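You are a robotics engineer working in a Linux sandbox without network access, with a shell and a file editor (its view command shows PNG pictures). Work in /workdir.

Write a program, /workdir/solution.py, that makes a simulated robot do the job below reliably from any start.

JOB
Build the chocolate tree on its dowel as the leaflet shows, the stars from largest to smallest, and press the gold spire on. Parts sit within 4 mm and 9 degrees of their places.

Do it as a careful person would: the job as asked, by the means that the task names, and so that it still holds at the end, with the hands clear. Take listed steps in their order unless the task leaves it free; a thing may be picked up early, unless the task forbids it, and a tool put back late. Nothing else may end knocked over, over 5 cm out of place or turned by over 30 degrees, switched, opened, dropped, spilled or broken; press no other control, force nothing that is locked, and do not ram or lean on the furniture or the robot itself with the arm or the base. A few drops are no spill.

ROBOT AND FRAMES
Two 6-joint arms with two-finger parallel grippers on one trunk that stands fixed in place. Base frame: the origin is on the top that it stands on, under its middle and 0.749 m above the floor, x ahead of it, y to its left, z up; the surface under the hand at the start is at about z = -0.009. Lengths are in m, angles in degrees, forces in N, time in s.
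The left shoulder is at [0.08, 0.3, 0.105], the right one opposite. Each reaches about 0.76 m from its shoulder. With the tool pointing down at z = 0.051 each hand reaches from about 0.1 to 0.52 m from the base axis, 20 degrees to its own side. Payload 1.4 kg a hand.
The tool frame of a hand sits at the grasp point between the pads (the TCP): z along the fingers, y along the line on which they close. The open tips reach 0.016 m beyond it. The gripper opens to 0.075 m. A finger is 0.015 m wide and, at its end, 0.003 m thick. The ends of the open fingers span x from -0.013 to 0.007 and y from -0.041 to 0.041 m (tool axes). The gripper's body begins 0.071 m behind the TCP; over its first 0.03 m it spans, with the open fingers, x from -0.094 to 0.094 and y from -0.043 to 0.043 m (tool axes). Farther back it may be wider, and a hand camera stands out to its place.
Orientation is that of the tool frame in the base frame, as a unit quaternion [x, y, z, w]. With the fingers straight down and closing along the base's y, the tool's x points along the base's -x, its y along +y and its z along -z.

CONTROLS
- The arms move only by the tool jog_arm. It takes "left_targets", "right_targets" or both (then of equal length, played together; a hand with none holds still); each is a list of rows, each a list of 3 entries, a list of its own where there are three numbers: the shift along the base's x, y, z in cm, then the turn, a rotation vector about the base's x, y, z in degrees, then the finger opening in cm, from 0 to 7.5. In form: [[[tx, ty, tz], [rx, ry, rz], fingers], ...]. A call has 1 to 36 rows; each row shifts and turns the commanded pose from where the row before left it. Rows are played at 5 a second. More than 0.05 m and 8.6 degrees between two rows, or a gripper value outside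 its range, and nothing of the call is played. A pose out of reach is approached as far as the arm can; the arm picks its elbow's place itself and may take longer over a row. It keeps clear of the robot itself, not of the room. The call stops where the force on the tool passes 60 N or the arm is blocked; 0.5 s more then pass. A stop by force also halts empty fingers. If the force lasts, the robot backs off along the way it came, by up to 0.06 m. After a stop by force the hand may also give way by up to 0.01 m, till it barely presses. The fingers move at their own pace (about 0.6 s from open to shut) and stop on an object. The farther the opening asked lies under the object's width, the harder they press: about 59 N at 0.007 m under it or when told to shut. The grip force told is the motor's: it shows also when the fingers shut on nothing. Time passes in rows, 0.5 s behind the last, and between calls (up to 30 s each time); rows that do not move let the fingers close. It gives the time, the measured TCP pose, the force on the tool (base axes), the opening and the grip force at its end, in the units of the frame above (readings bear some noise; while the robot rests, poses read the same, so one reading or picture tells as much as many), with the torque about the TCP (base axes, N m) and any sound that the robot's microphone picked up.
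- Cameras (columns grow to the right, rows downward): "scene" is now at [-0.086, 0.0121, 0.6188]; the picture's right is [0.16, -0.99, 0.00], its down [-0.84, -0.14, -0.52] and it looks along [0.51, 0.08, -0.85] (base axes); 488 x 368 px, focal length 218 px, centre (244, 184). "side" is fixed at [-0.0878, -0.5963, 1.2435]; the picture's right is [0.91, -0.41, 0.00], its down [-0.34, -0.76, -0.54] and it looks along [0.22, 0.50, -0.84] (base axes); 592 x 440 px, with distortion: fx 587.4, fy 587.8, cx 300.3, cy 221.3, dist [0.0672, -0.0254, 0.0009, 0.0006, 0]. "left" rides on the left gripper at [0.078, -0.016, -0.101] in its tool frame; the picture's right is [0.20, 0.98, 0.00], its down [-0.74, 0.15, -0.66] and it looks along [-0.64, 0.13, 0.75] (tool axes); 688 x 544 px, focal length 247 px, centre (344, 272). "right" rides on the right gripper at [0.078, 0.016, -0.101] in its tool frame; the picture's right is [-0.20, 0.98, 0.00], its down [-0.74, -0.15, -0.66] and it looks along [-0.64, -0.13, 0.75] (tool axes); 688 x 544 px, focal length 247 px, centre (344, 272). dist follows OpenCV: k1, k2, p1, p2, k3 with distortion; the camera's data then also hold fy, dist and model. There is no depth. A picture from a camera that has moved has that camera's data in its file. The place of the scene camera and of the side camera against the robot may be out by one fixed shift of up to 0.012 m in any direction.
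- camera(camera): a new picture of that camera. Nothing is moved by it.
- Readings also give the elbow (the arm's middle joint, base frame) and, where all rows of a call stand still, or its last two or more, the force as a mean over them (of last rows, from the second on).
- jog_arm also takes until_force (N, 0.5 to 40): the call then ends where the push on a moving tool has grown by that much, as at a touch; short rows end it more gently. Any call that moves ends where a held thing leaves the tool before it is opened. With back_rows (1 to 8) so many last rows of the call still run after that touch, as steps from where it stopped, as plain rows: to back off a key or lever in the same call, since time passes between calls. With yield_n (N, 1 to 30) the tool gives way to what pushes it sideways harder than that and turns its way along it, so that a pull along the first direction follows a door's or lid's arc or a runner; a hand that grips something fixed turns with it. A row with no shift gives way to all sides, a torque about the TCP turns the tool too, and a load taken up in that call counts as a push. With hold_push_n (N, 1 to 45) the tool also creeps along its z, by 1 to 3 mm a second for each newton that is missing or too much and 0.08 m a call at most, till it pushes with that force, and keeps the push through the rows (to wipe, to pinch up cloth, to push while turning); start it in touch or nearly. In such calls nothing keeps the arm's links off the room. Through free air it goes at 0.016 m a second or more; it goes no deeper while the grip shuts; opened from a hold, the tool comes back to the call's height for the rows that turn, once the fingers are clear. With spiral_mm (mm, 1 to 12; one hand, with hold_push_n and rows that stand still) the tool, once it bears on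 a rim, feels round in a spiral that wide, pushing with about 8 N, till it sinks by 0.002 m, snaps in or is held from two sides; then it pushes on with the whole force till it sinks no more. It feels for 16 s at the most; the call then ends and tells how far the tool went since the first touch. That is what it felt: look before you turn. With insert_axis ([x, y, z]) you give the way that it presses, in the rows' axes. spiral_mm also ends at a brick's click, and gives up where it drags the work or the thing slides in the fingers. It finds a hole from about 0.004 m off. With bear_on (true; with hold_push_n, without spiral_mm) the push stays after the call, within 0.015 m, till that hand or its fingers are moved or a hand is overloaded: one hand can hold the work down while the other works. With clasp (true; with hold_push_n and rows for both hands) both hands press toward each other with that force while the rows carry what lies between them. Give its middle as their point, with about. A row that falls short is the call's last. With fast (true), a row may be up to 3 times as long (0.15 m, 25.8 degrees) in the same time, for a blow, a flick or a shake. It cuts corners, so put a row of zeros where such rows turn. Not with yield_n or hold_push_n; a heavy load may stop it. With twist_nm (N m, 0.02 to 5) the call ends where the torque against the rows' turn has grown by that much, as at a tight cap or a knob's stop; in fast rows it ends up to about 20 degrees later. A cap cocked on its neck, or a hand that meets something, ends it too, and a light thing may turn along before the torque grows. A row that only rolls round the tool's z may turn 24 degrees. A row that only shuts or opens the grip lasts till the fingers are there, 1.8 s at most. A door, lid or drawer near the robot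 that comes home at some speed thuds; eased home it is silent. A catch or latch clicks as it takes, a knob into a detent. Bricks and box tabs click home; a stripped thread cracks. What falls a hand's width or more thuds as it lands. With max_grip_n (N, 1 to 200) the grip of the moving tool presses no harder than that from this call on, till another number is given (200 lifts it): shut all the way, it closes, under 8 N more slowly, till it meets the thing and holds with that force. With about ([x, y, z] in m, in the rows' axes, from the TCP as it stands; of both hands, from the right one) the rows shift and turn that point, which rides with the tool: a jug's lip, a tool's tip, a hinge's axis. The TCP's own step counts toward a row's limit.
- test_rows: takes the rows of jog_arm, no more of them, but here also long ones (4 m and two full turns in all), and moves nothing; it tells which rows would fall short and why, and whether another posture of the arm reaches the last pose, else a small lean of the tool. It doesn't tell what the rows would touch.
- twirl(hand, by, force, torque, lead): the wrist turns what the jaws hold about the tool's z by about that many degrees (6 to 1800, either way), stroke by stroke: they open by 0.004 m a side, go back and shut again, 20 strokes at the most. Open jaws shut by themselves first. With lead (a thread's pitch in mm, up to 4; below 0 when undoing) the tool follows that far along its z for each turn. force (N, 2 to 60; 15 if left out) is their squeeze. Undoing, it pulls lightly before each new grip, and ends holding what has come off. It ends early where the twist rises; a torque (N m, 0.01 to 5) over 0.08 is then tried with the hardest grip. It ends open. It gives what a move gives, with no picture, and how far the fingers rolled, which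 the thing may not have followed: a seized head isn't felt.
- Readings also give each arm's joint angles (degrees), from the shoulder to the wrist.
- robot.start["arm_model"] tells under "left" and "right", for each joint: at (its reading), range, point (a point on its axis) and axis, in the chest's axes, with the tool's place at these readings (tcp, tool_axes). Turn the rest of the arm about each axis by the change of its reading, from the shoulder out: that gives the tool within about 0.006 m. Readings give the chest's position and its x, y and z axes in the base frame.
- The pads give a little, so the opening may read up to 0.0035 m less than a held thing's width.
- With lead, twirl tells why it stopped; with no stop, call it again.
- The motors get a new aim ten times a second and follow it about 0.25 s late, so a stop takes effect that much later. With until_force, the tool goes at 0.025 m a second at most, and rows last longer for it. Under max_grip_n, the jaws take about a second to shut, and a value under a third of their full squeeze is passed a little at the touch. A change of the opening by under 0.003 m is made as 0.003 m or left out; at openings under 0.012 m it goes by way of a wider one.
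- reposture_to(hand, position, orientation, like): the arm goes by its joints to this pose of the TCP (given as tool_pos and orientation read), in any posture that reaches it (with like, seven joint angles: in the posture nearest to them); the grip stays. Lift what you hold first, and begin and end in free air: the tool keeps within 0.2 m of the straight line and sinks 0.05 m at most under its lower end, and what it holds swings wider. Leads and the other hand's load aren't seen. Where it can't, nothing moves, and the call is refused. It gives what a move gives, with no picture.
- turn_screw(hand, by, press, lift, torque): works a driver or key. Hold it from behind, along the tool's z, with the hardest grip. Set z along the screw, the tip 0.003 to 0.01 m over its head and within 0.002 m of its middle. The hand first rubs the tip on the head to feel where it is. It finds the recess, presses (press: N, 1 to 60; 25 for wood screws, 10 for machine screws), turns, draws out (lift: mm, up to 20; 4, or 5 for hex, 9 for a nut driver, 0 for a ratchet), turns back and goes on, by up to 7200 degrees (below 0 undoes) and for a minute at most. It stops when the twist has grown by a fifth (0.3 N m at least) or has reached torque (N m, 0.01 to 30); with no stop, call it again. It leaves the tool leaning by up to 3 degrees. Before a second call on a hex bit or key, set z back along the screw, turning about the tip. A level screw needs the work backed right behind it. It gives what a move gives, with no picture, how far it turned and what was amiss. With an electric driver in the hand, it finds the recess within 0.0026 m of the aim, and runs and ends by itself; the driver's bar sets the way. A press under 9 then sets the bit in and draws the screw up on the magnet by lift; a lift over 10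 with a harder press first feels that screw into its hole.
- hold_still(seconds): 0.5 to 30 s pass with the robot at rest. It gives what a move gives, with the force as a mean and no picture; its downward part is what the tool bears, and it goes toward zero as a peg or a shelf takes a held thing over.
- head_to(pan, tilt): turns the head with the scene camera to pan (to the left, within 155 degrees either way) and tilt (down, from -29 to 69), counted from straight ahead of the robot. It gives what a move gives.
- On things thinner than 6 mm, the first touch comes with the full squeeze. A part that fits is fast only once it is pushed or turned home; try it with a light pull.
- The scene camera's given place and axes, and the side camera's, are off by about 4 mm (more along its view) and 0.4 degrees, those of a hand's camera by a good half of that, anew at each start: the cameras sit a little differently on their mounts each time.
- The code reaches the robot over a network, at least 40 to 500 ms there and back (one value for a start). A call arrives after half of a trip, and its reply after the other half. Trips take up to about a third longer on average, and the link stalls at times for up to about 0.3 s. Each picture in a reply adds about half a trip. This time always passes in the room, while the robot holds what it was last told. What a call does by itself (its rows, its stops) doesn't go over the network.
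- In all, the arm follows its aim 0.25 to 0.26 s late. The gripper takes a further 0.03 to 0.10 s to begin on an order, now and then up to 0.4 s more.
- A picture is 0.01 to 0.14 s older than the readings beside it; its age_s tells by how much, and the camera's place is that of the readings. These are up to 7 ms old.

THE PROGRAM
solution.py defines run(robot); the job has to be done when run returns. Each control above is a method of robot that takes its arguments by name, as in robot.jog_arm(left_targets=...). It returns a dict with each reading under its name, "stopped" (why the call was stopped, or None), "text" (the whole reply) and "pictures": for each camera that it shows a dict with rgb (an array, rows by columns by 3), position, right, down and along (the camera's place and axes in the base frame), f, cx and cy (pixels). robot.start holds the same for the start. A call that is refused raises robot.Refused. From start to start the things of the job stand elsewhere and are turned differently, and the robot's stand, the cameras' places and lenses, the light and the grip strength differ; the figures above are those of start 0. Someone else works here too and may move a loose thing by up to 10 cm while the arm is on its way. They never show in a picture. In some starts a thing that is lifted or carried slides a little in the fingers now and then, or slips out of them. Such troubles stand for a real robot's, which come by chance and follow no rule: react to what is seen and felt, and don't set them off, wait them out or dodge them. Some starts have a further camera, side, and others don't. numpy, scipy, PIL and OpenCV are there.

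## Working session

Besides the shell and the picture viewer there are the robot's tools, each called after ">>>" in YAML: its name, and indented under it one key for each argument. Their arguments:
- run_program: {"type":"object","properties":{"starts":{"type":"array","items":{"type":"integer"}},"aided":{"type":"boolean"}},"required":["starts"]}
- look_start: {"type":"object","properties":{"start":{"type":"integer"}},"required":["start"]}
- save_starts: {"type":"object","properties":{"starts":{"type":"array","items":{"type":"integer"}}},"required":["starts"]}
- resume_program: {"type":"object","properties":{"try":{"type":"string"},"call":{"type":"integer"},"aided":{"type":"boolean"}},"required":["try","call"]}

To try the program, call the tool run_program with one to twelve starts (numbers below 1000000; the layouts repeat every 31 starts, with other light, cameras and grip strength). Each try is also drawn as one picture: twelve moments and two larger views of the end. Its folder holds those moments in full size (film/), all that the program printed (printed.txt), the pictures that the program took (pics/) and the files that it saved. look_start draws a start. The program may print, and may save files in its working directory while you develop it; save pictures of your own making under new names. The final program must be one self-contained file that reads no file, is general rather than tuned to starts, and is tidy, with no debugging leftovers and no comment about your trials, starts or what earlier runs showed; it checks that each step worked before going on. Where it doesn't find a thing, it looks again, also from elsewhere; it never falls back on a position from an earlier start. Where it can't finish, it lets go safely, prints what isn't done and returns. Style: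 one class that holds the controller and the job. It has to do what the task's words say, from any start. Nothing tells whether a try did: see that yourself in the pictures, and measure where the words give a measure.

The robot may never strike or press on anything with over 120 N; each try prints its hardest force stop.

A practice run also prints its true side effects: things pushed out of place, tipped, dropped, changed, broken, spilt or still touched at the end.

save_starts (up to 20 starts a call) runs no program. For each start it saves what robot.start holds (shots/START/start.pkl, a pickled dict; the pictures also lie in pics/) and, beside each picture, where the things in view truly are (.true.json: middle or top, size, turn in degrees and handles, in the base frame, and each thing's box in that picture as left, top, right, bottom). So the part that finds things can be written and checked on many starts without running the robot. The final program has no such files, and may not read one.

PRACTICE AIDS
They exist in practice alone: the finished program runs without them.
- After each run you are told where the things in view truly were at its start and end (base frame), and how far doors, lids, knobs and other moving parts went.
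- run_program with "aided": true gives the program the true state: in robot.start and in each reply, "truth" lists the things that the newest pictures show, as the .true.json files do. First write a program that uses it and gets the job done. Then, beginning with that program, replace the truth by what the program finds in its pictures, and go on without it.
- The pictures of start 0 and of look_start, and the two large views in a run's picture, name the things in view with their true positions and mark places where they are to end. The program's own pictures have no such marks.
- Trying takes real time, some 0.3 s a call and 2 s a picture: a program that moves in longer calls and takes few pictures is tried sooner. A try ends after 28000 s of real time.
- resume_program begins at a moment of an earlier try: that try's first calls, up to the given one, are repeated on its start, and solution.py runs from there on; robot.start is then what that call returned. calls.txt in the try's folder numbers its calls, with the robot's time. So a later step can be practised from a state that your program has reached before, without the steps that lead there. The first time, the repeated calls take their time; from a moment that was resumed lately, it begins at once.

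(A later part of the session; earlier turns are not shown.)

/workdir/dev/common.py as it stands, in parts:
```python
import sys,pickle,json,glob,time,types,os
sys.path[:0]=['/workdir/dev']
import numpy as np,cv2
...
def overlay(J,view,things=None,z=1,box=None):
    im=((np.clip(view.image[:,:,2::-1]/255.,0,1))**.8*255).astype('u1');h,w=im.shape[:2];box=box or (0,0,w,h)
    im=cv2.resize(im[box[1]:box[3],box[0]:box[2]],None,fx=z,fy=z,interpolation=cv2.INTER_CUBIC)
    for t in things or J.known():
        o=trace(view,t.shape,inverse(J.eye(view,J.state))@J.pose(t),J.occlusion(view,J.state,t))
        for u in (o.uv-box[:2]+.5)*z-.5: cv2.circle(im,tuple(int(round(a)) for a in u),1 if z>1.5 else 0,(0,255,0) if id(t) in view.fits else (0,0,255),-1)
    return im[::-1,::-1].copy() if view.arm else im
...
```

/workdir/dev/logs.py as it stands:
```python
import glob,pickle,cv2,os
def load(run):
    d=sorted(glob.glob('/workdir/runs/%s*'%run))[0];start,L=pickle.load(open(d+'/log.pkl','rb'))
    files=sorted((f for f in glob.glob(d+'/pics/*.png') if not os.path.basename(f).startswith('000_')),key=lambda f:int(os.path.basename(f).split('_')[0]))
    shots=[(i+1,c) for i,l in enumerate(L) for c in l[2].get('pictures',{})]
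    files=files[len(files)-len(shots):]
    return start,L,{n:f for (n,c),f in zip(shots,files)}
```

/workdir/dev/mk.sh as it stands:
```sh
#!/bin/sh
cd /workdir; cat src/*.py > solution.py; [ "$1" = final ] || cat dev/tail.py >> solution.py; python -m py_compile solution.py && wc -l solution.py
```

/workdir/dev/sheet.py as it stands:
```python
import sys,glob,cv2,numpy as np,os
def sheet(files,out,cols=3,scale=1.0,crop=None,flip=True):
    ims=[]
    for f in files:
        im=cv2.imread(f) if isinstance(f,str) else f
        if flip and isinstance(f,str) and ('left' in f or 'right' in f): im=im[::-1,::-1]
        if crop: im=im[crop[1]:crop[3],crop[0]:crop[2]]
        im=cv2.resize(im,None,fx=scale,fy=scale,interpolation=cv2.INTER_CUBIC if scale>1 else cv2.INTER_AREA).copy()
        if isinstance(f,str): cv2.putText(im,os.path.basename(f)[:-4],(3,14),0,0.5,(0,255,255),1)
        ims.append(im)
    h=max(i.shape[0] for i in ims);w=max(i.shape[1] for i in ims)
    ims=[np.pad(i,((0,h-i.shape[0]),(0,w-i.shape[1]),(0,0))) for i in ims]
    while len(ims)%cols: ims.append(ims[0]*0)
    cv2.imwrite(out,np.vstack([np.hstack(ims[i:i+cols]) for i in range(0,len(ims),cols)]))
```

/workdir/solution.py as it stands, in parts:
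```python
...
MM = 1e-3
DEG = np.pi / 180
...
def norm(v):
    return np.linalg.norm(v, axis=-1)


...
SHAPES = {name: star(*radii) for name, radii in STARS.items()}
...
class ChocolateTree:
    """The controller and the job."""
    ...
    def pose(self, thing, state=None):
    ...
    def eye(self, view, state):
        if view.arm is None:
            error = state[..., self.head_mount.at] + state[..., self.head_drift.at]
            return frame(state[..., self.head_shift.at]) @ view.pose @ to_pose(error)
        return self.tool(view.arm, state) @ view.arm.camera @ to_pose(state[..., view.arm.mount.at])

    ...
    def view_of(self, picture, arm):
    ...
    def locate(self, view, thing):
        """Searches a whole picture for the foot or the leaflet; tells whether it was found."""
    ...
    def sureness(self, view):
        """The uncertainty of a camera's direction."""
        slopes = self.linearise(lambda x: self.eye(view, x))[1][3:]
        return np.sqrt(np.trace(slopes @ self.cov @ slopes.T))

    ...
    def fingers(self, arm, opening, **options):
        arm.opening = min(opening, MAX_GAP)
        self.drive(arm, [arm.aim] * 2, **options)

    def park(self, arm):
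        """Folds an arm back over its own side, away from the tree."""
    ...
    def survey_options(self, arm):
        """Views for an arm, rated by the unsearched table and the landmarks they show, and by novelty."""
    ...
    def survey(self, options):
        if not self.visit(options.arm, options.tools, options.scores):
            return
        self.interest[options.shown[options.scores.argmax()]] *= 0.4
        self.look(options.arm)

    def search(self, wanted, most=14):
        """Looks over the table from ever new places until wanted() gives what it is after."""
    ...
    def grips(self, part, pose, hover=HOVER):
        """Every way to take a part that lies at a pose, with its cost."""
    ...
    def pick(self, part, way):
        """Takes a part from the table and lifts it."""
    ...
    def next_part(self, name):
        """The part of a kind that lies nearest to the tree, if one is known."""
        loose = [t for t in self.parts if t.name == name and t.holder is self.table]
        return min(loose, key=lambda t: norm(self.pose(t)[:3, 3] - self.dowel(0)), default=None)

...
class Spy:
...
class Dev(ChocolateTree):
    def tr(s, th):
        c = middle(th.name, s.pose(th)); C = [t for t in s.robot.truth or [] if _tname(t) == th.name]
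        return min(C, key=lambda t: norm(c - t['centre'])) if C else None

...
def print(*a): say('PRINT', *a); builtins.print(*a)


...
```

View /workdir/v/c.png

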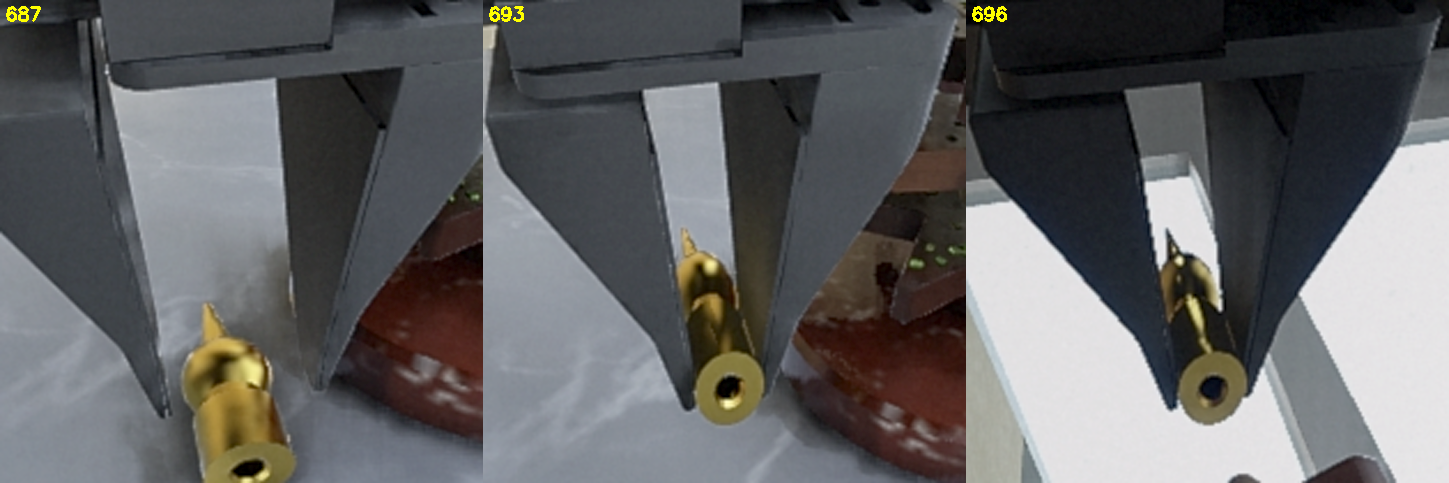

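```bash
cd /workdir; for r in 010 011 012; do echo == $r; head -12 runs/${r}_start8/printed.txt | cut -c1-150; done; grep -n "grip(" runs/01[0-2]_start8/solution.py | cut -c1-250; ls runs/010_start8/pics/*.png | head -12; python - <<'E'
import pickle
for run in ('010','011','012'):
  L=pickle.load(open(f'/workdir/runs/{run}_start8/log.pkl','rb'))
  g=None
  for i,(n,k,r) in enumerate(L):
    x=r.get('right_finger_gap')
    if x is not None and (g is None or abs(x-g)>.0003): print(run,i,{a:(b if 'targets' not in a else [q[2] for q in b][:2]) for a,b in k.items()},x,r.get('right_gripper_force'));g=x
E
```

```text
== 010
   fine 1 [-0.2 -0.2 -0.2]
pic 1 call 4 over tool [ 0.2499 -0.2943  0.0474]
pic 2 call 6 at tool [ 0.2498 -0.2931  0.0184]
   grip 0.0215 55.9
pic 3 call 8 gripped tool [ 0.2497 -0.2941  0.0181]
       spire [0.274, -0.294, 0.012] 178.0 88
pic 4 call 10 lifted tool [ 0.2491 -0.2945  0.1164]
       spire [0.274, -0.295, 0.11] 178.0 88
pic 5 call 13 high tool [ 0.487  -0.1525  0.2464]
       spire [0.492, -0.153, 0.273] -161.0 1
   fine 3 [-0.3  0.5 -0.1]
pic 6 call 18 hover tool [ 0.4867 -0.1506  0.2188]
== 011
   fine 1 [-0.2  0.2  0.4]
   grip 0.0215 56.1
   fine 3 [0.3 0.  0.5]
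pic 1 call 13 hover tool [ 0.4879 -0.1491  0.2192]
      e foot [0.493, -0.149, 0.102] -22.0 0
       spire [0.493, -0.149, 0.245] -160.0 2
  down [-0.   0.8 -0.1] [-0.6, -0.5, 2.2]
  down [ 0.3  1.  -3.4] [0.4, -1.1, 2.3]
  down [ 0.4  1.5 -4.4] [0.4, -0.6, 1.8]
  down [ 0.8  1.1 -6.2] [-0.6, -1.2, 2.1]
  down [ 0.5  1.1 -7.4] [0.7, -1.1, 2.0]
  down [ 1.6  1.7 -7. ] [-0.4, -1.3, 3.2]
== 012
[([0.493, -0.149, 0.102], 0), ([0.494, -0.148, 0.238], 2)]
   grip 0.0348 0.2
[] [([0.493, -0.149, 0.102], 0), ([0.493, -0.149, 0.227], 0)]
[([0.493, -0.149, 0.102], 0), ([0.493, -0.149, 0.227], 0)]
   grip 0.0499 0.2
[([0.493, -0.149, 0.102], 0), ([0.493, -0.149, 0.227], 0)]
   fine 3 [ 0.1 -0.2  0.2]
   grip 0.0223 56.3
[([0.494, -0.15, 0.102], 0), ([0.494, -0.15, 0.227], 1)]
a40 4 dp [-0.2 -0.1 -1.7] dR [-0.1 -0.2  0.1] [-3.5, -0.8, 4.3] [] 
a40 8 dp [-0.8  0.5 -2.4] dR [-0.1 -0.   0.1] [-4.3, -1.0, 3.1] [] [([0.494, -0.15, 0.102], 0), ([0.494, -0.15, 0.227], 1)]
a40 12 dp [-0.9 -0.2 -3.4] dR [-0.   0.2  0. ] [0.2, 0.6, 13.0] [] 
runs/010_start8/solution.py:126:    def grip(s,h,gap,**k):
runs/010_start8/solution.py:145:        e.grip(h,0,max_grip_n=60);held=inv(e.true(h))@np.r_[base,1];e.shot(h,'gripped',['spire']);e.rel(h,Z*.1);e.shot(h,'lifted',['spire'])
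runs/010_start8/solution.py:151:        e.shot(h,'low',['spire','foot']);e.rel(h,Z*.008);e.grip(h,5);e.rel(h,-hd(20)*.05);e.shot(h,'released',['spire','foot'])
runs/011_start8/solution.py:126:    def grip(s,h,gap,**k):
runs/011_start8/solution.py:151:        e.grip(h,0,max_grip_n=60);held=inv(e.true(h))@np.r_[base,1];e.rel(h,Z*.1)
runs/011_start8/solution.py:156:        e.grip(h,5);e.rel(h,-hd(20)*.05);e.shot(h,'released',['spire','foot'])
runs/012_start8/solution.py:126:    def grip(s,h,gap,**k):
runs/012_start8/solution.py:149:        print(sp(e,h));r=e.grip(h,3.5);print([l for l in r['text'].split('\n') if 'heard' in l],sp(e,h));e.call('hold_still',seconds=2);print(sp(e,h))
runs/012_start8/solution.py:150:        e.grip(h,5);e.rel(h,-hd(20)*.05);s=sp(e,h);print(s);c=np.array(s[-1][0])
runs/012_start8/solution.py:151:        R=att(20,40);P=c+Z*(-.034+.022)-hd(20)*.004;e.jt(h,P-hd(20)*.05,R);e.ln(h,P,R);e.fine(h,P,R);e.grip(h,0,max_grip_n=60);print(sp(e,h))
runs/012_start8/solution.py:153:        e.grip(h,5);e.rel(h,-hd(20)*.05);print(sp(e,h))
runs/010_start8/pics/000_left.png
runs/010_start8/pics/000_right.png
runs/010_start8/pics/000_scene.png
runs/010_start8/pics/000_side.png
runs/010_start8/pics/004_right.png
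runs/010_start8/pics/007_right.png
runs/010_start8/pics/009_right.png
runs/010_start8/pics/011_right.png
runs/010_start8/pics/016_right.png
runs/010_start8/pics/021_right.png
runs/010_start8/pics/029_right.png
runs/010_start8/pics/037_right.png
010 0 {} 0.0751 0.0
010 1 {'right_targets': [5, 5]} 0.0499 0.0
010 7 {'right_targets': [0, 0], 'max_grip_n': 60} 0.0215 55.9
010 9 {'right_targets': [0, 0]} 0.0209 55.5
010 46 {'right_targets': [5, 5]} 0.0496 0.1
011 0 {} 0.0751 0.0
011 1 {'right_targets': [5, 5]} 0.0499 0.0
011 5 {'right_targets': [0, 0], 'max_grip_n': 60} 0.0215 56.1
011 6 {'right_targets': [0, 0]} 0.0209 56.1
012 0 {} 0.0209 56.0
012 2 {'right_targets': [3.5, 3.5]} 0.0348 0.2
012 6 {'right_targets': [5, 5]} 0.0499 0.2
012 14 {'right_targets': [0, 0], 'max_grip_n': 60} 0.0223 56.3
012 49 {'right_targets': [5, 5]} 0.0502 0.0
012 72 {'right_targets': [5]} 0.0499 0.1
012 73 {'right_targets': [5, 5]} 0.0502 0.1
```

```bash
cd /workdir; python - <<'E'
import cv2,numpy as np
o=[]
for f in ('010_start8/pics/007_right','010_start8/pics/009_right','010_start8/pics/011_right'):
    im=cv2.imread(f'/workdir/runs/{f}.png')[::-1,::-1][130:340,240:450];im=cv2.resize(im,None,fx=2.3,fy=2.3,interpolation=cv2.INTER_CUBIC);o.append(((im/255.)**.75*255).astype('u1'))
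cv2.imwrite('/workdir/v/c.png',np.hstack(o))
E
cat runs/010_start8/pics/009_right.json | head -c 600; sed -n 140,146p runs/010_start8/solution.py | cut -c1-300
```

```text
{"position": [0.1668, -0.2727, 0.1149], "right": [0.2694, 0.963, 0.0005], "down": [0.6992, -0.1959, 0.6877], "along": [0.6623, -0.1848, -0.726], "f": 247.4, "cx": 344.0, "cy": 272.0, "age_s": 0.116}    try:
        foot=np.array(e.find('foot')['centre']);tip=np.r_[foot[:2],z0+.206]
        t=e.find('spire');c=np.array(t['centre']);az=t['yaw']-180;R=att(az,0);base=c-hd(az)*.034;base[2]=z0+.0125
        P=base+hd(az)*.010;P[2]=z0+.0185
        e.ln(h,P+Z*.1,R,5);e.ln(h,P+Z*.03,R);e.fine(h,P+Z*.03,R);e.shot(h,'over');e.ln(h,P,R,step=.01);e.shot(h,'at')
        e.grip(h,0,max_grip_n=60);held=inv(e.true(h))@np.r_[base,1];e.shot(h,'gripped',['spire']);e.rel(h,Z*.1);e.shot(h,'lifted',['spire'])
        e.jt(h,[.36,-.25,.27],att(10,40));R=att(20,88);P=tip+Z*.004-R@held[:3];e.jt(h,P+Z*.03,R);e.shot(h,'high',['spire']);e.ln(h,P,R);e.fine(h,P,R,6);e.shot(h,'hover',['spire','foot'])
```

View /workdir/v/c.png

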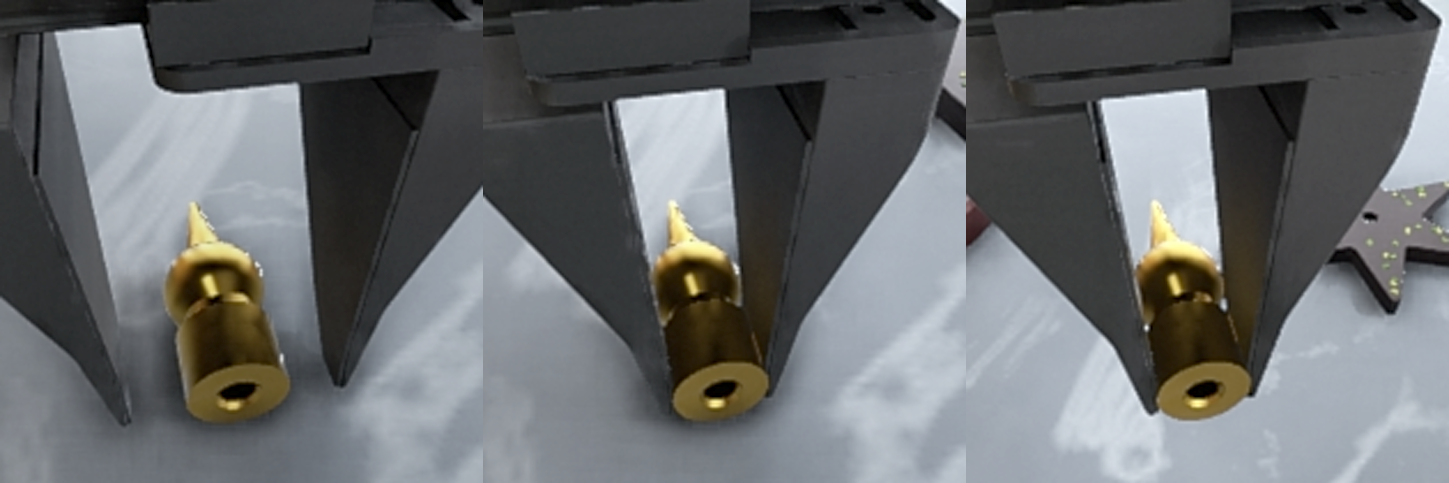

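```bash
cd /workdir; cat > dev/x1.py <<'E'

class Dev(Dev):
    def run(s):
        view = s.view_of(s.robot.start["pictures"]["scene"], None)
        for thing in (s.foot, s.leaflet): s.locate(view, thing)
        for arm in s.arms.values(): s.park(arm)
        for arm in s.arms.values():
            for _ in range(4): s.survey(s.survey_options(arm))
            s.park(arm)
        part = s.search(lambda: s.next_part('spire'))
        for arm in s.arms.values(): s.park(arm)
        way = min(s.grips(part, s.pose(part)), key=lambda w: w.cost + 3 * w.tilt ** 2); s.target = part
        print('tilt', way.tilt / DEG, way.skew)
        s.pick(part, way)

    def grasp(s, arm, part, force):
        o = []
        for f in (4, 7, 10, 13, 16, 20, 25, 30, 40, 50, 60):
            s.fingers(arm, 0, max_grip_n=f); s.fingers(arm, 0)
            o.append('%d:%.1f/%.1f' % (f, s.reply[arm.name + '_gripper_force'], arm.gap * 1e3))
            if arm.gap < 19 * MM: break
        print(*o); return True
E
dev/mk.sh; cat dev/x1.py >> solution.py
```

```text
1776 solution.py
```

>>> run_program:
  starts: [3,8,13,16]
  aided: true

```text
start 3: the program ran to its end; ended at 93 s after 57 calls; force stops 0; side effects: tr spire broken; tr spire is still touched; picture: runs/015_start3/film.png
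truly, at the start (base frame, m): marble tree foot middle [0.339, -0.125, 0.095], turned -92.0 degrees; chocolate trunk middle [0.121, -0.177, 0.004], turned 58.0 degrees; chocolate star middle [0.473, -0.478, -0.003], turned -101.0 degrees; white chocolate ring middle [0.218, 0.24, -0.002], turned 20.0 degrees; chocolate star middle [0.254, 0.077, -0.003], turned 91.0 degrees; white chocolate ring middle [0.488, -0.138, -0.002], turned 82.0 degrees; chocolate star middle [0.378, 0.094, -0.003], turned 2.0 degrees; white chocolate ring middle [0.351, -0.335, -0.002], turned 93.0 degrees; chocolate star middle [0.231, -0.388, -0.003], turned -122.0 degrees; white chocolate ring middle [0.239, -0.239, -0.002], turned -73.0 degrees; chocolate star middle [0.405, 0.284, -0.003], turned 92.0 degrees; white chocolate ring middle [0.591, -0.202, -0.002], turned 39.0 degrees; chocolate star middle [0.447, -0.293, -0.003], turned -63.0 degrees; gold spire middle [0.234, -0.087, 0.005], turned -127.0 degrees; chocolate tree leaflet middle [0.664, 0.119, 0.124], turned -92.0 degrees
truly, at the end (base frame, m): marble tree foot middle [0.339, -0.125, 0.095], turned -92.0 degrees; chocolate trunk middle [0.121, -0.177, 0.004], turned 58.0 degrees; chocolate star middle [0.473, -0.478, -0.003], turned -101.0 degrees; white chocolate ring middle [0.218, 0.24, -0.002], turned 20.0 degrees; chocolate star middle [0.254, 0.077, -0.003], turned 91.0 degrees; white chocolate ring middle [0.488, -0.138, -0.002], turned 82.0 degrees; chocolate star middle [0.378, 0.094, -0.003], turned 2.0 degrees; white chocolate ring middle [0.351, -0.335, -0.002], turned 93.0 degrees; chocolate star middle [0.231, -0.388, -0.003], turned -122.0 degrees; white chocolate ring middle [0.239, -0.239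, -0.002], turned -73.0 degrees; chocolate star middle [0.405, 0.284, -0.003], turned 92.0 degrees; white chocolate ring middle [0.591, -0.202, -0.002], turned 39.0 degrees; chocolate star middle [0.447, -0.293, -0.003], turned -63.0 degrees; gold spire middle [0.232, -0.085, 0.053], turned 159.0 degrees
tilt 0.0 7.126474805231483e-17
4:5.3/23.1 7:5.5/23.1 10:6.8/22.1 13:10.2/22.1 16:14.5/21.8 20:16.6/20.8 25:22.3/18.5
stack 0 snapped False calls 57 pics 11 clock 92.9 cpu 8

start 8: the program ran to its end; ended at 147 s after 88 calls; force stops 0; side effects: tr spire is still touched; picture: runs/015_start8/film.png
truly, at the start (base frame, m): marble tree foot middle [0.493, -0.149, 0.102], turned -22.0 degrees; chocolate trunk middle [0.212, 0.097, 0.012], turned -54.0 degrees; chocolate star middle [0.399, -0.431, 0.005], turned -133.0 degrees; white chocolate ring middle [0.259, 0.174, 0.006], turned 57.0 degrees; chocolate star middle [0.373, 0.047, 0.005], turned -101.0 degrees; white chocolate ring middle [0.374, 0.197, 0.006], turned 178.0 degrees; chocolate star middle [0.252, 0.392, 0.005], turned 38.0 degrees; white chocolate ring middle [0.248, -0.436, 0.006], turned 70.0 degrees; chocolate star middle [0.184, -0.084, 0.005], turned 85.0 degrees; white chocolate ring middle [0.29, -0.081, 0.006], turned -101.0 degrees; chocolate star middle [0.454, 0.277, 0.005], turned 65.0 degrees; white chocolate ring middle [0.483, 0.366, 0.006], turned 83.0 degrees; chocolate star middle [0.078, -0.129, 0.005], turned 34.0 degrees; gold spire middle [0.274, -0.295, 0.012], turned 178.0 degrees; chocolate tree leaflet middle [0.645, 0.195, 0.132], turned -93.0 degrees
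truly, at the end (base frame, m): marble tree foot middle [0.493, -0.149, 0.102], turned -22.0 degrees; chocolate trunk middle [0.212, 0.097, 0.012], turned -54.0 degrees; chocolate star middle [0.399, -0.431, 0.005], turned -133.0 degrees; white chocolate ring middle [0.259, 0.174, 0.006], turned 57.0 degrees; chocolate star middle [0.373, 0.047, 0.005], turned -101.0 degrees; white chocolate ring middle [0.374, 0.197, 0.006], turned 178.0 degrees; chocolate star middle [0.252, 0.392, 0.005], turned 38.0 degrees; white chocolate ring middle [0.248, -0.436, 0.006], turned 70.0 degrees; chocolate star middle [0.184, -0.084, 0.005], turned 85.0 degrees; white chocolate ring middle [0.29, -0.081, 0.006], turned -101.0 degrees; chocolate star middle [0.454, 0.277, 0.005], turned 65.0 degrees; white chocolate ring middle [0.483, 0.366, 0.006], turned 83.0 degrees; chocolate star middle [0.078, -0.129, 0.005], turned 34.0 degrees; gold spire middle [0.274, -0.295, 0.061], turned -144.0 degrees
tilt -5.0 2.633863678417175e-17
4:5.0/23.8 7:4.7/23.8 10:9.2/23.5 13:9.4/23.5 16:14.4/23.2 20:21.3/22.9 25:21.6/22.9 30:27.0/22.9 40:33.3/22.9 50:44.4/22.9 60:53.8/22.3
stack 0 snapped False calls 88 pics 15 clock 146.6 cpu 9

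start 13: the program ran to its end; ended at 134 s after 84 calls; force stops 0; side effects: none; picture: runs/015_start13/film.png
truly, at the start (base frame, m): marble tree foot middle [0.241, -0.069, 0.097], turned 78.0 degrees; chocolate trunk middle [0.497, 0.083, 0.007], turned -71.0 degrees; chocolate star middle [0.472, -0.451, 0.0], turned 24.0 degrees; white chocolate ring middle [0.279, 0.063, 0.001], turned -168.0 degrees; chocolate star middle [0.403, 0.223, 0.0], turned 171.0 degrees; white chocolate ring middle [0.247, -0.351, 0.001], turned -2.0 degrees; chocolate star middle [0.184, 0.22, 0.0], turned 97.0 degrees; white chocolate ring middle [0.332, -0.225, 0.001], turned -7.0 degrees; chocolate star middle [0.478, -0.058, 0.0], turned -11.0 degrees; white chocolate ring middle [0.424, -0.31, 0.001], turned 7.0 degrees; chocolate star middle [0.404, 0.351, 0.0], turned -21.0 degrees; white chocolate ring middle [0.41, 0.034, 0.001], turned 51.0 degrees; chocolate star middle [0.477, -0.154, 0.0], turned 73.0 degrees; gold spire middle [0.361, 0.113, 0.007], turned -143.0 degrees; chocolate tree leaflet middle [0.657, 0.238, 0.126], turned -92.0 degrees
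truly, at the end (base frame, m): marble tree foot middle [0.207, -0.005, 0.097], turned 75.0 degrees; chocolate trunk middle [0.497, 0.083, 0.007], turned -71.0 degrees; chocolate star middle [0.472, -0.451, 0.0], turned 24.0 degrees; white chocolate ring middle [0.279, 0.063, 0.001], turned -168.0 degrees; chocolate star middle [0.403, 0.223, 0.0], turned 171.0 degrees; white chocolate ring middle [0.247, -0.351, 0.001], turned -2.0 degrees; chocolate star middle [0.184, 0.22, 0.0], turned 97.0 degrees; white chocolate ring middle [0.332, -0.225, 0.001], turned -7.0 degrees; chocolate star middle [0.478, -0.058, 0.0], turned -11.0 degrees; white chocolate ring middle [0.424, -0.31, 0.001], turned 7.0 degrees; chocolate star middle [0.404, 0.351, 0.0], turned -21.0 degrees; white chocolate ring middle [0.41, 0.034, 0.001], turned 51.0 degrees; chocolate star middle [0.477, -0.154, 0.0], turned 73.0 degrees; gold spire middle [0.361, 0.113, 0.007], turned -143.0 degrees
Traceback (most recent call last):
  File "solution.py", line 1771, in run
    J = Dev(spy); J.run()
                  ~~~~~^^
  File "solution.py", line 1788, in run
    way = min(s.grips(part, s.pose(part)), key=lambda w: w.cost + 3 * w.tilt ** 2); s.target = part
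                            ~~~~~~^^^^^^
  File "solution.py", line 722, in pose
    if thing.holder is self.table:
       ^^^^^^^^^^^^
AttributeError: 'NoneType' object has no attribute 'holder'

stack 0 snapped False calls 84 pics 22 clock 134.4 cpu 8

start 16: the program ran to its end; ended at 84 s after 59 calls; force stops 0; side effects: tr spire broken; tr spire is still touched; picture: runs/015_start16/film.png
truly, at the start (base frame, m): marble tree foot middle [0.346, 0.091, 0.1], turned -81.0 degrees; chocolate trunk middle [0.224, 0.153, 0.01], turned 87.0 degrees; chocolate star middle [0.621, -0.132, 0.003], turned -111.0 degrees; white chocolate ring middle [0.265, 0.224, 0.004], turned 87.0 degrees; chocolate star middle [0.296, 0.379, 0.003], turned 35.0 degrees; white chocolate ring middle [0.448, -0.082, 0.004], turned 107.0 degrees; chocolate star middle [0.445, 0.291, 0.003], turned 94.0 degrees; white chocolate ring middle [0.296, -0.194, 0.004], turned 142.0 degrees; chocolate star middle [0.559, 0.034, 0.003], turned -51.0 degrees; white chocolate ring middle [0.365, -0.243, 0.004], turned 132.0 degrees; chocolate star middle [0.495, 0.422, 0.003], turned 114.0 degrees; white chocolate ring middle [0.373, -0.058, 0.004], turned -124.0 degrees; chocolate star middle [0.197, 0.057, 0.003], turned -111.0 degrees; gold spire middle [0.409, -0.148, 0.01], turned 120.0 degrees; chocolate tree leaflet middle [0.653, 0.313, 0.129], turned -93.0 degrees
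truly, at the end (base frame, m): marble tree foot middle [0.346, 0.091, 0.1], turned -81.0 degrees; chocolate trunk middle [0.224, 0.153, 0.01], turned 87.0 degrees; chocolate star middle [0.621, -0.132, 0.003], turned -111.0 degrees; white chocolate ring middle [0.265, 0.224, 0.004], turned 87.0 degrees; chocolate star middle [0.296, 0.379, 0.003], turned 35.0 degrees; white chocolate ring middle [0.448, -0.082, 0.004], turned 107.0 degrees; chocolate star middle [0.445, 0.291, 0.003], turned 94.0 degrees; white chocolate ring middle [0.296, -0.194, 0.004], turned 142.0 degrees; chocolate star middle [0.559, 0.034, 0.003], turned -51.0 degrees; white chocolate ring middle [0.365, -0.243, 0.004], turned 132.0 degrees; chocolate star middle [0.495, 0.422, 0.003], turned 114.0 degrees; white chocolate ring middle [0.373, -0.058, 0.004], turned -124.0 degrees; chocolate star middle [0.197, 0.057, 0.003], turned -111.0 degrees; gold spire middle [0.411, -0.148, 0.057], turned 40.0 degrees; chocolate tree leaflet middle [0.653, 0.313, 0.129], turned -93.0 degrees
tilt 0.0 1.0597297122668988e-16
4:4.5/22.8 7:4.3/22.8 10:10.1/22.6 13:10.2/22.6 16:12.7/21.7 20:15.5/20.5 25:20.4/18.2
stack 0 snapped False calls 59 pics 11 clock 84.0 cpu 8
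```

```bash
cd /workdir; cat runs/015_start13/dev.txt | head -30 | cut -c1-100 | tr '\n' ';'; cat > dev/replay.py <<'E'
"""Replays a run with its own source up to a call; gives the live object."""
import sys;sys.path.insert(0,'/workdir/dev')
from common import *
from logs import load
class Stop(BaseException): pass
class Replay:
    class Refused(Exception): pass
    def __init__(s,run,upto): s.start,s.L,s.F=load(run);s.i=0;s.upto=upto
    def reply(s,n):
        r=dict(s.L[n-1][2]);r['pictures']={c:{**p,'rgb':cv2.imread(s.F[n])[:,:,::-1].copy()} for c,p in r.get('pictures',{}).items()};return r
    def __getattr__(s,name):
        def call(**k):
            if s.i+1>=s.upto or s.i>=len(s.L): raise Stop
            s.i+=1;assert s.L[s.i-1][0]==name,(s.i,name,s.L[s.i-1][0])
            if 'refused' in s.L[s.i-1][2]: raise s.Refused(s.L[s.i-1][2]['refused'])
            return s.reply(s.i)
        return call
def replay(run,upto,hook=None):
    """state just before call number upto, as an object of the CURRENT source"""
    d=sorted(glob.glob('/workdir/runs/%s*'%run))[0];f=f'/tmp/rp_{os.path.basename(d)}_{upto}.pkl';R=Replay(run,upto)
    if not os.path.exists(f) or hook:
        m=types.ModuleType('old');exec(compile(open(d+'/solution.py').read(),d+'/solution.py','exec'),m.__dict__);m.print=lambda *a:0
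        J=m.Dev(m.Spy(R))
        if hook: hook(J,m)
        try: J.run()
        except Stop: pass
        pickle.dump({k:v for k,v in vars(J).items() if k!='robot' and not callable(v)},open(f,'wb'))
    K=ChocolateTree(Record(start=R.start));K.__dict__.update(pickle.load(open(f,'rb')));K.robot=R
    for t in K.things: t.shape=SHAPES[t.name]
    return K
def view_at(K,n):
    r=K.robot.reply(n);c=list(r['pictures'])[0];return K.view_of(r['pictures'][c],K.arms.get(c)),r.get('truth')
E
cat > /tmp/p.py <<'E'
import sys;sys.path.insert(0,'/workdir/dev')
from replay import *
ims=[]
def hook(J,m):
    old=J.discover
    def disc(v):
        f=old(v);tr=[t for t in J.robot.truth if 'spire' in t['name']]
        if tr:
            near=[x for x in f if norm((x[3]-tr[0]['centre'])[:2])<.04]
            print(J.robot.n,[(round(x[0],2),x[1],x[4].round(1),x[5].round(2)) for x in near],'sure %.2f'%(J.sureness(v)/DEG),'d %.2f'%norm(J.eye(v,J.state)[:3,3]-tr[0]['centre']),J.foot.holder is not None and J.pose(J.foot)[:2,3]*100)
        ims.append(cv2.resize(overlay(J,v),None,fx=.55,fy=.55,interpolation=cv2.INTER_AREA));return f
    J.discover=disc
K=replay('015_start13',1000,hook);print([t.name for t in K.things if t.holder is None])
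cv2.imwrite('/workdir/v/c.png',np.vstack([np.hstack(ims[i:i+4]) for i in (0,4,8)]))
E
python /tmp/p.py
```

```text
  look 7 l survey fits 1 known 2;  look 10 l survey fits 0 known 2;  look 13 l survey fits 0 known 2;  look 16 l survey fits 0 known 2;  look 21 r survey fits 1 known 2;  look 24 r survey fits 0 known 2;  look 27 r survey fits 1 known 2;  look 30 r survey fits 0 known 2;  look 35 l survey fits 0 known 2;  look 38 l survey fits 0 known 2;  look 41 l survey fits 0 known 2;  look 44 l survey fits 0 known 2;  look 49 r survey fits 5 known 6;  look 52 r survey fits 2 known 6;  look 55 r survey fits 3 known 8;  look 58 r survey fits 2 known 8;  look 63 l survey fits 0 known 8;  look 68 r survey fits 5 known 9;  look 73 l survey fits 0 known 9;  look 76 l survey fits 0 known 9;  look 79 l survey fits 0 known 9;  look 82 l survey fits 0 known 9;Traceback (most recent call last):;  File "solution.py", line 1771, in run;    J = Dev(spy); J.run();                  ~~~~~^^;  File "solution.py", line 1788, in run;    way = min(s.grips(part, s.pose(part)), key=lambda w: w.cost + 3 * w.tilt ** 2); s.target = part;                            ~~~~~~^^^^^^;  File "solution.py", line 722, in pose;49 [] sure 0.68 d 0.56 [20.1 -5.4]
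52 [] sure 0.72 d 0.53 [20.1 -5.3]
55 [] sure 0.57 d 0.48 [20.2 -5.4]
58 [] sure 0.55 d 0.46 [20.3 -5.5]
68 [] sure 0.50 d 0.23 [20.4 -5.5]Traceback (most recent call last):
  File "/tmp/p.py", line 13, in <module>
    K=replay('015_start13',1000,hook);print([t.name for t in K.things if t.holder is None])
  File "/workdir/dev/replay.py", line 25, in replay
    try: J.run()
         ~~~~~^^
  File "/workdir/runs/015_start13/solution.py", line 1788, in run
    way = min(s.grips(part, s.pose(part)), key=lambda w: w.cost + 3 * w.tilt ** 2); s.target = part
                            ~~~~~~^^^^^^
  File "/workdir/runs/015_start13/solution.py", line 722, in pose
    if thing.holder is self.table:
       ^^^^^^^^^^^^
AttributeError: 'NoneType' object has no attribute 'holder'
```

View /workdir/v/c.png

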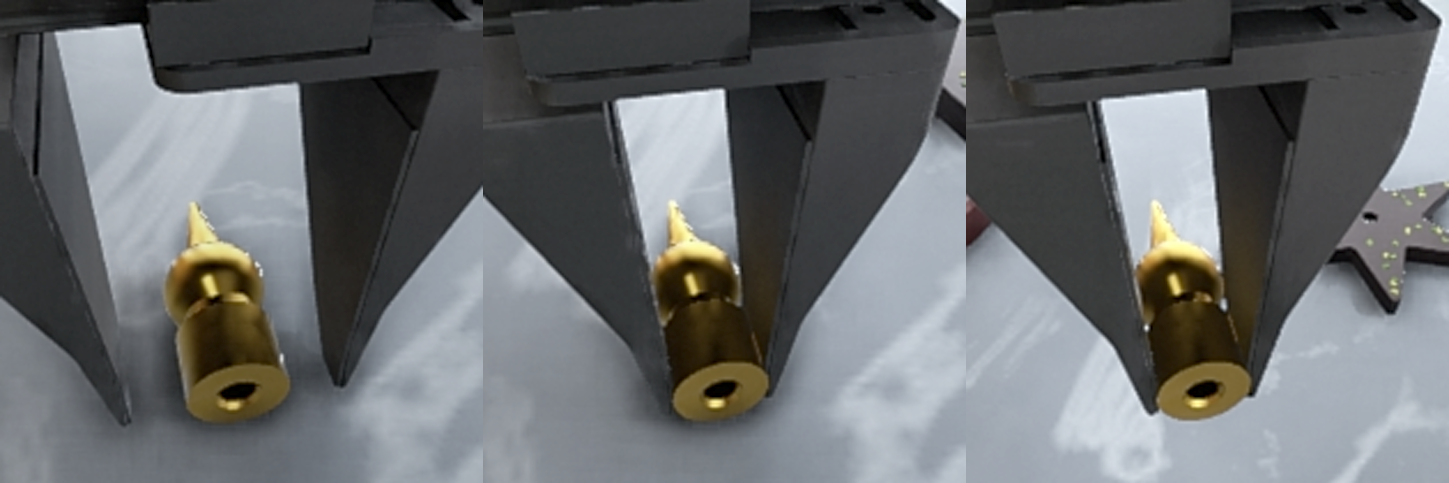

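```bash
cd /workdir; cat > dev/moves.py <<'E'
import sys,pickle,glob,numpy as np
np.set_printoptions(precision=3,suppress=True)
for run in sys.argv[1:]:
  for d in sorted(glob.glob('/workdir/runs/%s*/log.pkl'%run)):
    X=pickle.load(open(d,'rb'));L=X[1] if isinstance(X,tuple) else X[1:];st=X[0] if isinstance(X,tuple) else X[0][2]
    key=lambda t:(t['name'],t['size'][0]);seen={}
    def add(tr,n):
        for t in tr:
            if t['centre'][2]>.03 and 'foot' not in t['name']: continue
            c=np.array(t['centre'][:2]);S=seen.setdefault(key(t),[])
            m=[s for s in S if np.linalg.norm(s[0]-c)<.012]
            if m: m[0][2]=n
            else: S.append([c,n,n,t['yaw']])
    add(st.get('truth',[]),0)
    for i,(n,k,r) in enumerate(L):
        if n=='camera': add(r.get('truth',[]),i+1)
    for k,S in seen.items():
        if len(S)>(5 if 'ring' in k[0] else 1):
            print(d.split('/')[3],k,S[-6:])
            a=S[-1][1];b=max(s[2] for s in S[:-1] if s[2]<a and np.linalg.norm(s[0]-S[-1][0])<.12) if any(s[2]<a and np.linalg.norm(s[0]-S[-1][0])<.12 for s in S[:-1]) else a
            for i in range(max(b,a-12),a):
                r=L[i][2]
                if L[i][0]=='jog_arm': print('   ',i+1,r['clock'],np.array(r['left_tool_pos']),np.array(r['right_tool_pos']))
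E
python dev/moves.py 015_start13 014 007_start25 | cut -c1-420
```

```text
015_start13 ('marble tree foot', 0.15) [[array([ 0.241, -0.069]), 0, 7, 78.0], [array([ 0.188, -0.008]), 10, 79, 80.0], [array([ 0.207, -0.005]), 82, 82, 75.0]]
    81 130.5 [0.258 0.436 0.184] [ 0.247 -0.338  0.3  ]
014_start3 ('chocolate trunk', 0.038) [[array([ 0.121, -0.177]), 0, 52, 58.0], [array([ 0.339, -0.124]), 90, 741, 112.0]]
014_start3 ('white chocolate ring', 0.028) [[array([0.218, 0.24 ]), 0, 598, 20.0], [array([ 0.488, -0.138]), 0, 141, 82.0], [array([ 0.351, -0.335]), 0, 382, 93.0], [array([ 0.239, -0.239]), 0, 160, -73.0], [array([ 0.591, -0.202]), 0, 496, 39.0], [array([ 0.547, -0.136]), 148, 271, 83.0]]
    143 206.1 [0.257 0.345 0.299] [ 0.224 -0.188  0.111]
    145 209.4 [0.257 0.345 0.299] [ 0.247 -0.354  0.287]
    147 216.5 [ 0.481 -0.134  0.074] [ 0.247 -0.354  0.287]
007_start25 ('chocolate star', 0.072) [[array([0.458, 0.205]), 0, 15, 168.0], [array([0.397, 0.219]), 17, 188, 168.0]]
    16 37.8 [0.443 0.152 0.066] [ 0.331 -0.299  0.199]
```

```bash
cd /workdir; for r in 014_start3 015_start8 015_start16; do head -14 runs/$r/dev.txt | grep survey | awk '{printf "%s:%s/%s ",$3,$6,$8}'; echo; done; sed -n 13,62p runs/014_start3/dev.txt | cut -c1-190
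```

```text
l:1/2 l:8/9 l:9/10 l:7/12 l:8/12 l:0/12 r:8/13 r:11/14 r:5/14 r:5/15 r:12/15 r:4/15 
l:1/2 l:2/3 l:5/6 l:10/11 r:1/11 r:6/11 r:2/12 r:6/13 l:2/13 l:5/14 r:2/14 l:8/15 
l:1/2 l:5/6 l:6/9 l:8/13 r:8/13 r:9/13 r:7/13 r:4/13 
PLAN 44 t78 trunk left h255 a50 cost 2.5  [ 12.9 -17.4]
  look 47 l confirm fits 5 known 15 | trunk q0.86 n152 [8.4 3.4 0.8] tilt0
  look 52 l confirm fits 5 known 15 | trunk q0.75 n142 [8.4 3.5 1. ] tilt0
  grasp 62 True 37.0 20.8
  look 64 l pick fits 5 known 15 | trunk q0.91 n69 [8.2 3.8 1.2] tilt0 | foot MISS [7.7 7.3 0.1] tilt0
  look 67 l confirm fits 8 known 15 | trunk q0.96 n75 [7.9 7.7 0.9] tilt0 | foot q0.99 n154 [7.7 7.3 0.3] tilt0
  look 73 r thread fits 8 known 15 | trunk q0.76 n51 [7.6 7.2 1.5] tilt2 | foot q0.96 n166 [7.7 7.3 0.2] tilt0 | off [-0.2  0.1  3.3] true [0. 0. 2.]
  look 74 l thread fits 8 known 15 | trunk q0.91 n75 [7.6 7.4 1.6] tilt2 | foot q0.95 n232 [7.6 7.3 0.2] tilt0 | off [-0.1  0.2  3.3] true [0. 0. 2.]
  look 81 l thread fits 8 known 15 | trunk q0.93 n75 [7.9 7.9 1.5] tilt2 | foot q0.94 n240 [7.4 7.3 0.3] tilt0 | off [ 0.5 -0.5 -5.8] true [ 0. -1. -7.]
  look 90 l leave_on_dowel fits 9 known 15 | foot q0.96 n321 [7.3 7.2 0.4] tilt0 | trunk q0.87 n68 [7.4 6.5 1.2] tilt0
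PLAN 94 t145 star 1 right h350 a35 cost 0.0  [ 48.8 -47. ]
  look 97 r confirm fits 3 known 15 | star 1 q0.87 n351 [15.   8.2  1.2] tilt0 yaw1
  look 99 r confirm fits 3 known 15 | star 1 q0.88 n288 [15.1  8.1  1.4] tilt0 yaw1
  grasp 101 True 68.0 32.7
  look 103 r pick fits 3 known 15 | star 1 q0.81 n236 [16.9  7.5  1.6] tilt1 yaw1 | foot MISS [7.3 7.2 0.6] tilt0
  look 106 r confirm fits 11 known 15 | star 1 q0.82 n232 [10.5  8.7  1.1] tilt0 yaw1 | foot q0.87 n250 [7.3 7.3 0.7] tilt0
  look 114 l thread fits 6 known 15 | star 1 q0.67 n174 [8.9 8.6 1.1] tilt1 yaw1 | foot q0.99 n133 [7.4 7.3 0.7] tilt0 | off [-1.5  0.2  4.4] true [-3. -1.  4.]
  look 115 r thread fits 11 known 15 | star 1 q0.82 n235 [9.4 7.9 1.3] tilt1 yaw1 | foot q0.89 n251 [7.4 7.3 0.7] tilt0 | off [-1.  -0.5  4.6] true [-3. -1.  4.]
  look 122 r thread fits 11 known 15 | star 1 q0.83 n232 [10.4  8.6  0.5] tilt1 yaw1 | foot q0.89 n251 [7.4 7.2 0.7] tilt0 | off [ 1.9  1.4 -9.1] true [-1.  0. -9.]
  look 141 r leave_on_dowel fits 11 known 15 | foot q0.78 n207 [8.8 7.9 0.6] tilt0 | star 1 q0.80 n214 [8.7 7.7 1.2] tilt0 yaw1
PLAN 145 t209 ring left h300 a50 cost 0.7  [ 49.6 -12.9]
  look 148 l confirm fits 4 known 15 | ring MISS [-51.2   7.5   1.7] tilt0
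  FORGET 151 ring
  look 151 l inspect fits 3 known 15 | ring q0.86 n71 [ 7.7 11.   1.8] tilt0
PRINT Trouble: the ring isn't where it was.
PLAN 153 t226 ring left h315 a50 cost 0.7  [ 24.9 -23.4]
  look 157 l confirm fits 7 known 15 | ring q0.93 n107 [11.4  5.6  1.6] tilt0
  look 160 l confirm fits 6 known 15 | ring q0.96 n100 [10.8  5.4  1.6] tilt0
  grasp 167 True 27.1 27.1
  look 169 l pick fits 8 known 15 | ring q0.94 n79 [11.9  4.9  0.6] tilt0 | foot q0.82 n245 [7.7 7.4 0.7] tilt0
  look 172 l confirm fits 7 known 15 | ring q0.95 n79 [9.2 6.3 0.7] tilt3 | foot q0.98 n155 [7.7 7.4 0.7] tilt0
  look 181 r thread fits 10 known 15 | ring q0.77 n33 [7.1 6.  1.4] tilt3 | foot q0.90 n171 [7.6 7.4 0.6] tilt0 | off [-0.5  0.7  4.9] true [0. 2. 4.]
  look 182 l thread fits 8 known 15 | ring q0.93 n82 [7.1 7.4 0.4] tilt3 | foot q0.97 n187 [7.6 7.4 0.4] tilt0 | off [-0.4  1.9  4. ] true [0. 2. 4.]
  look 188 r thread fits 10 known 15 | ring q0.77 n34 [8.6 7.4 1.4] tilt3 | foot q0.88 n175 [7.6 7.4 0.4] tilt0 | off [0. 0. 5.] true [-1.  0.  4.]
  look 189 l thread fits 8 known 15 | ring q0.93 n82 [8.1 7.1 0.3] tilt3 | foot q0.97 n185 [7.6 7.4 0.3] tilt0 | off [-0.4 -0.3  4. ] true [-1.  0.  4.]
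  look 194 l thread fits 8 known 15 | ring q0.91 n81 [8.3 7.3 0.8] tilt3 | foot q0.96 n189 [7.5 7.4 0.3] tilt0 | off [ -0.3  -0.1 -10.5] true [ -1.   0. -11.]
  look 207 l leave_on_dowel fits 8 known 15 | foot q0.93 n234 [7.6 7.1 0.3] tilt0 | ring q0.80 n41 [7.4 7.9 1.3] tilt0
PLAN 211 t300 star 2 right h62 a35 cost 0.1  [25.7  8.3]
  look 214 r confirm fits 7 known 15 | star 2 q0.91 n315 [3.1 6.3 1.3] tilt0 yaw1
  look 216 r confirm fits 7 known 15 | star 2 q0.89 n264 [3.2 6.4 1.2] tilt0 yaw1
  grasp 224 True 60.1 36.8
  look 226 r pick fits 6 known 15 | star 2 q0.81 n205 [4.  6.9 0. ] tilt0 yaw1 | foot q0.62 n67 [7.7 6.8 0.3] tilt0
  look 229 r confirm fits 11 known 15 | star 2 q0.82 n203 [9.1 9.3 0.3] tilt0 yaw1 | foot q0.88 n194 [7.6 6.9 0.4] tilt0
  look 235 l thread fits 8 known 15 | star 2 q0.81 n123 [8.5 7.5 0.9] tilt1 yaw1 | foot q0.96 n138 [7.6 6.9 0.5] tilt0 | off [-1.2 -1.4  4.4] true [-2. -2.  4.]
  look 236 r thread fits 11 known 15 | star 2 q0.80 n204 [8.7 7.7 1.2] tilt1 yaw1 | foot q0.90 n190 [7.6 6.9 0.5] tilt0 | off [-0.9 -1.3  4.7] true [-2. -2.  4.]
  look 243 l thread fits 8 known 15 | star 2 q0.78 n124 [7.9 7.9 0.7] tilt0 yaw1 | foot q0.96 n138 [7.6 6.9 0.5] tilt0 | off [-0.7 -0.1  3.2] true [-1. -1.  3.]
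  look 244 r thread fits 11 known 15 | star 2 q0.76 n204 [8.  7.9 1. ] tilt0 yaw1 | foot q0.89 n187 [7.5 7.  0.6] tilt0 | off [-0.6 -0.1  3.4] true [-1. -1.  3.]
  look 248 r thread fits 11 known 15 | star 2 q0.80 n205 [8.7 8.4 0.9] tilt1 yaw1 | foot q0.87 n187 [7.4 7.1 0.6] tilt0 | off [ 1.4  1.3 -7.7] true [ 0.  0. -8.]
  look 261 r leave_on_dowel fits 10 known 15 | foot q0.85 n198 [7.8 7.6 0.6] tilt0 | star 2 q0.74 n197 [7.7 7.5 1.4] tilt0 yaw2
PLAN 265 t367 ring right h30 a40 cost 0.2  [ 55.5 -12.5]
```

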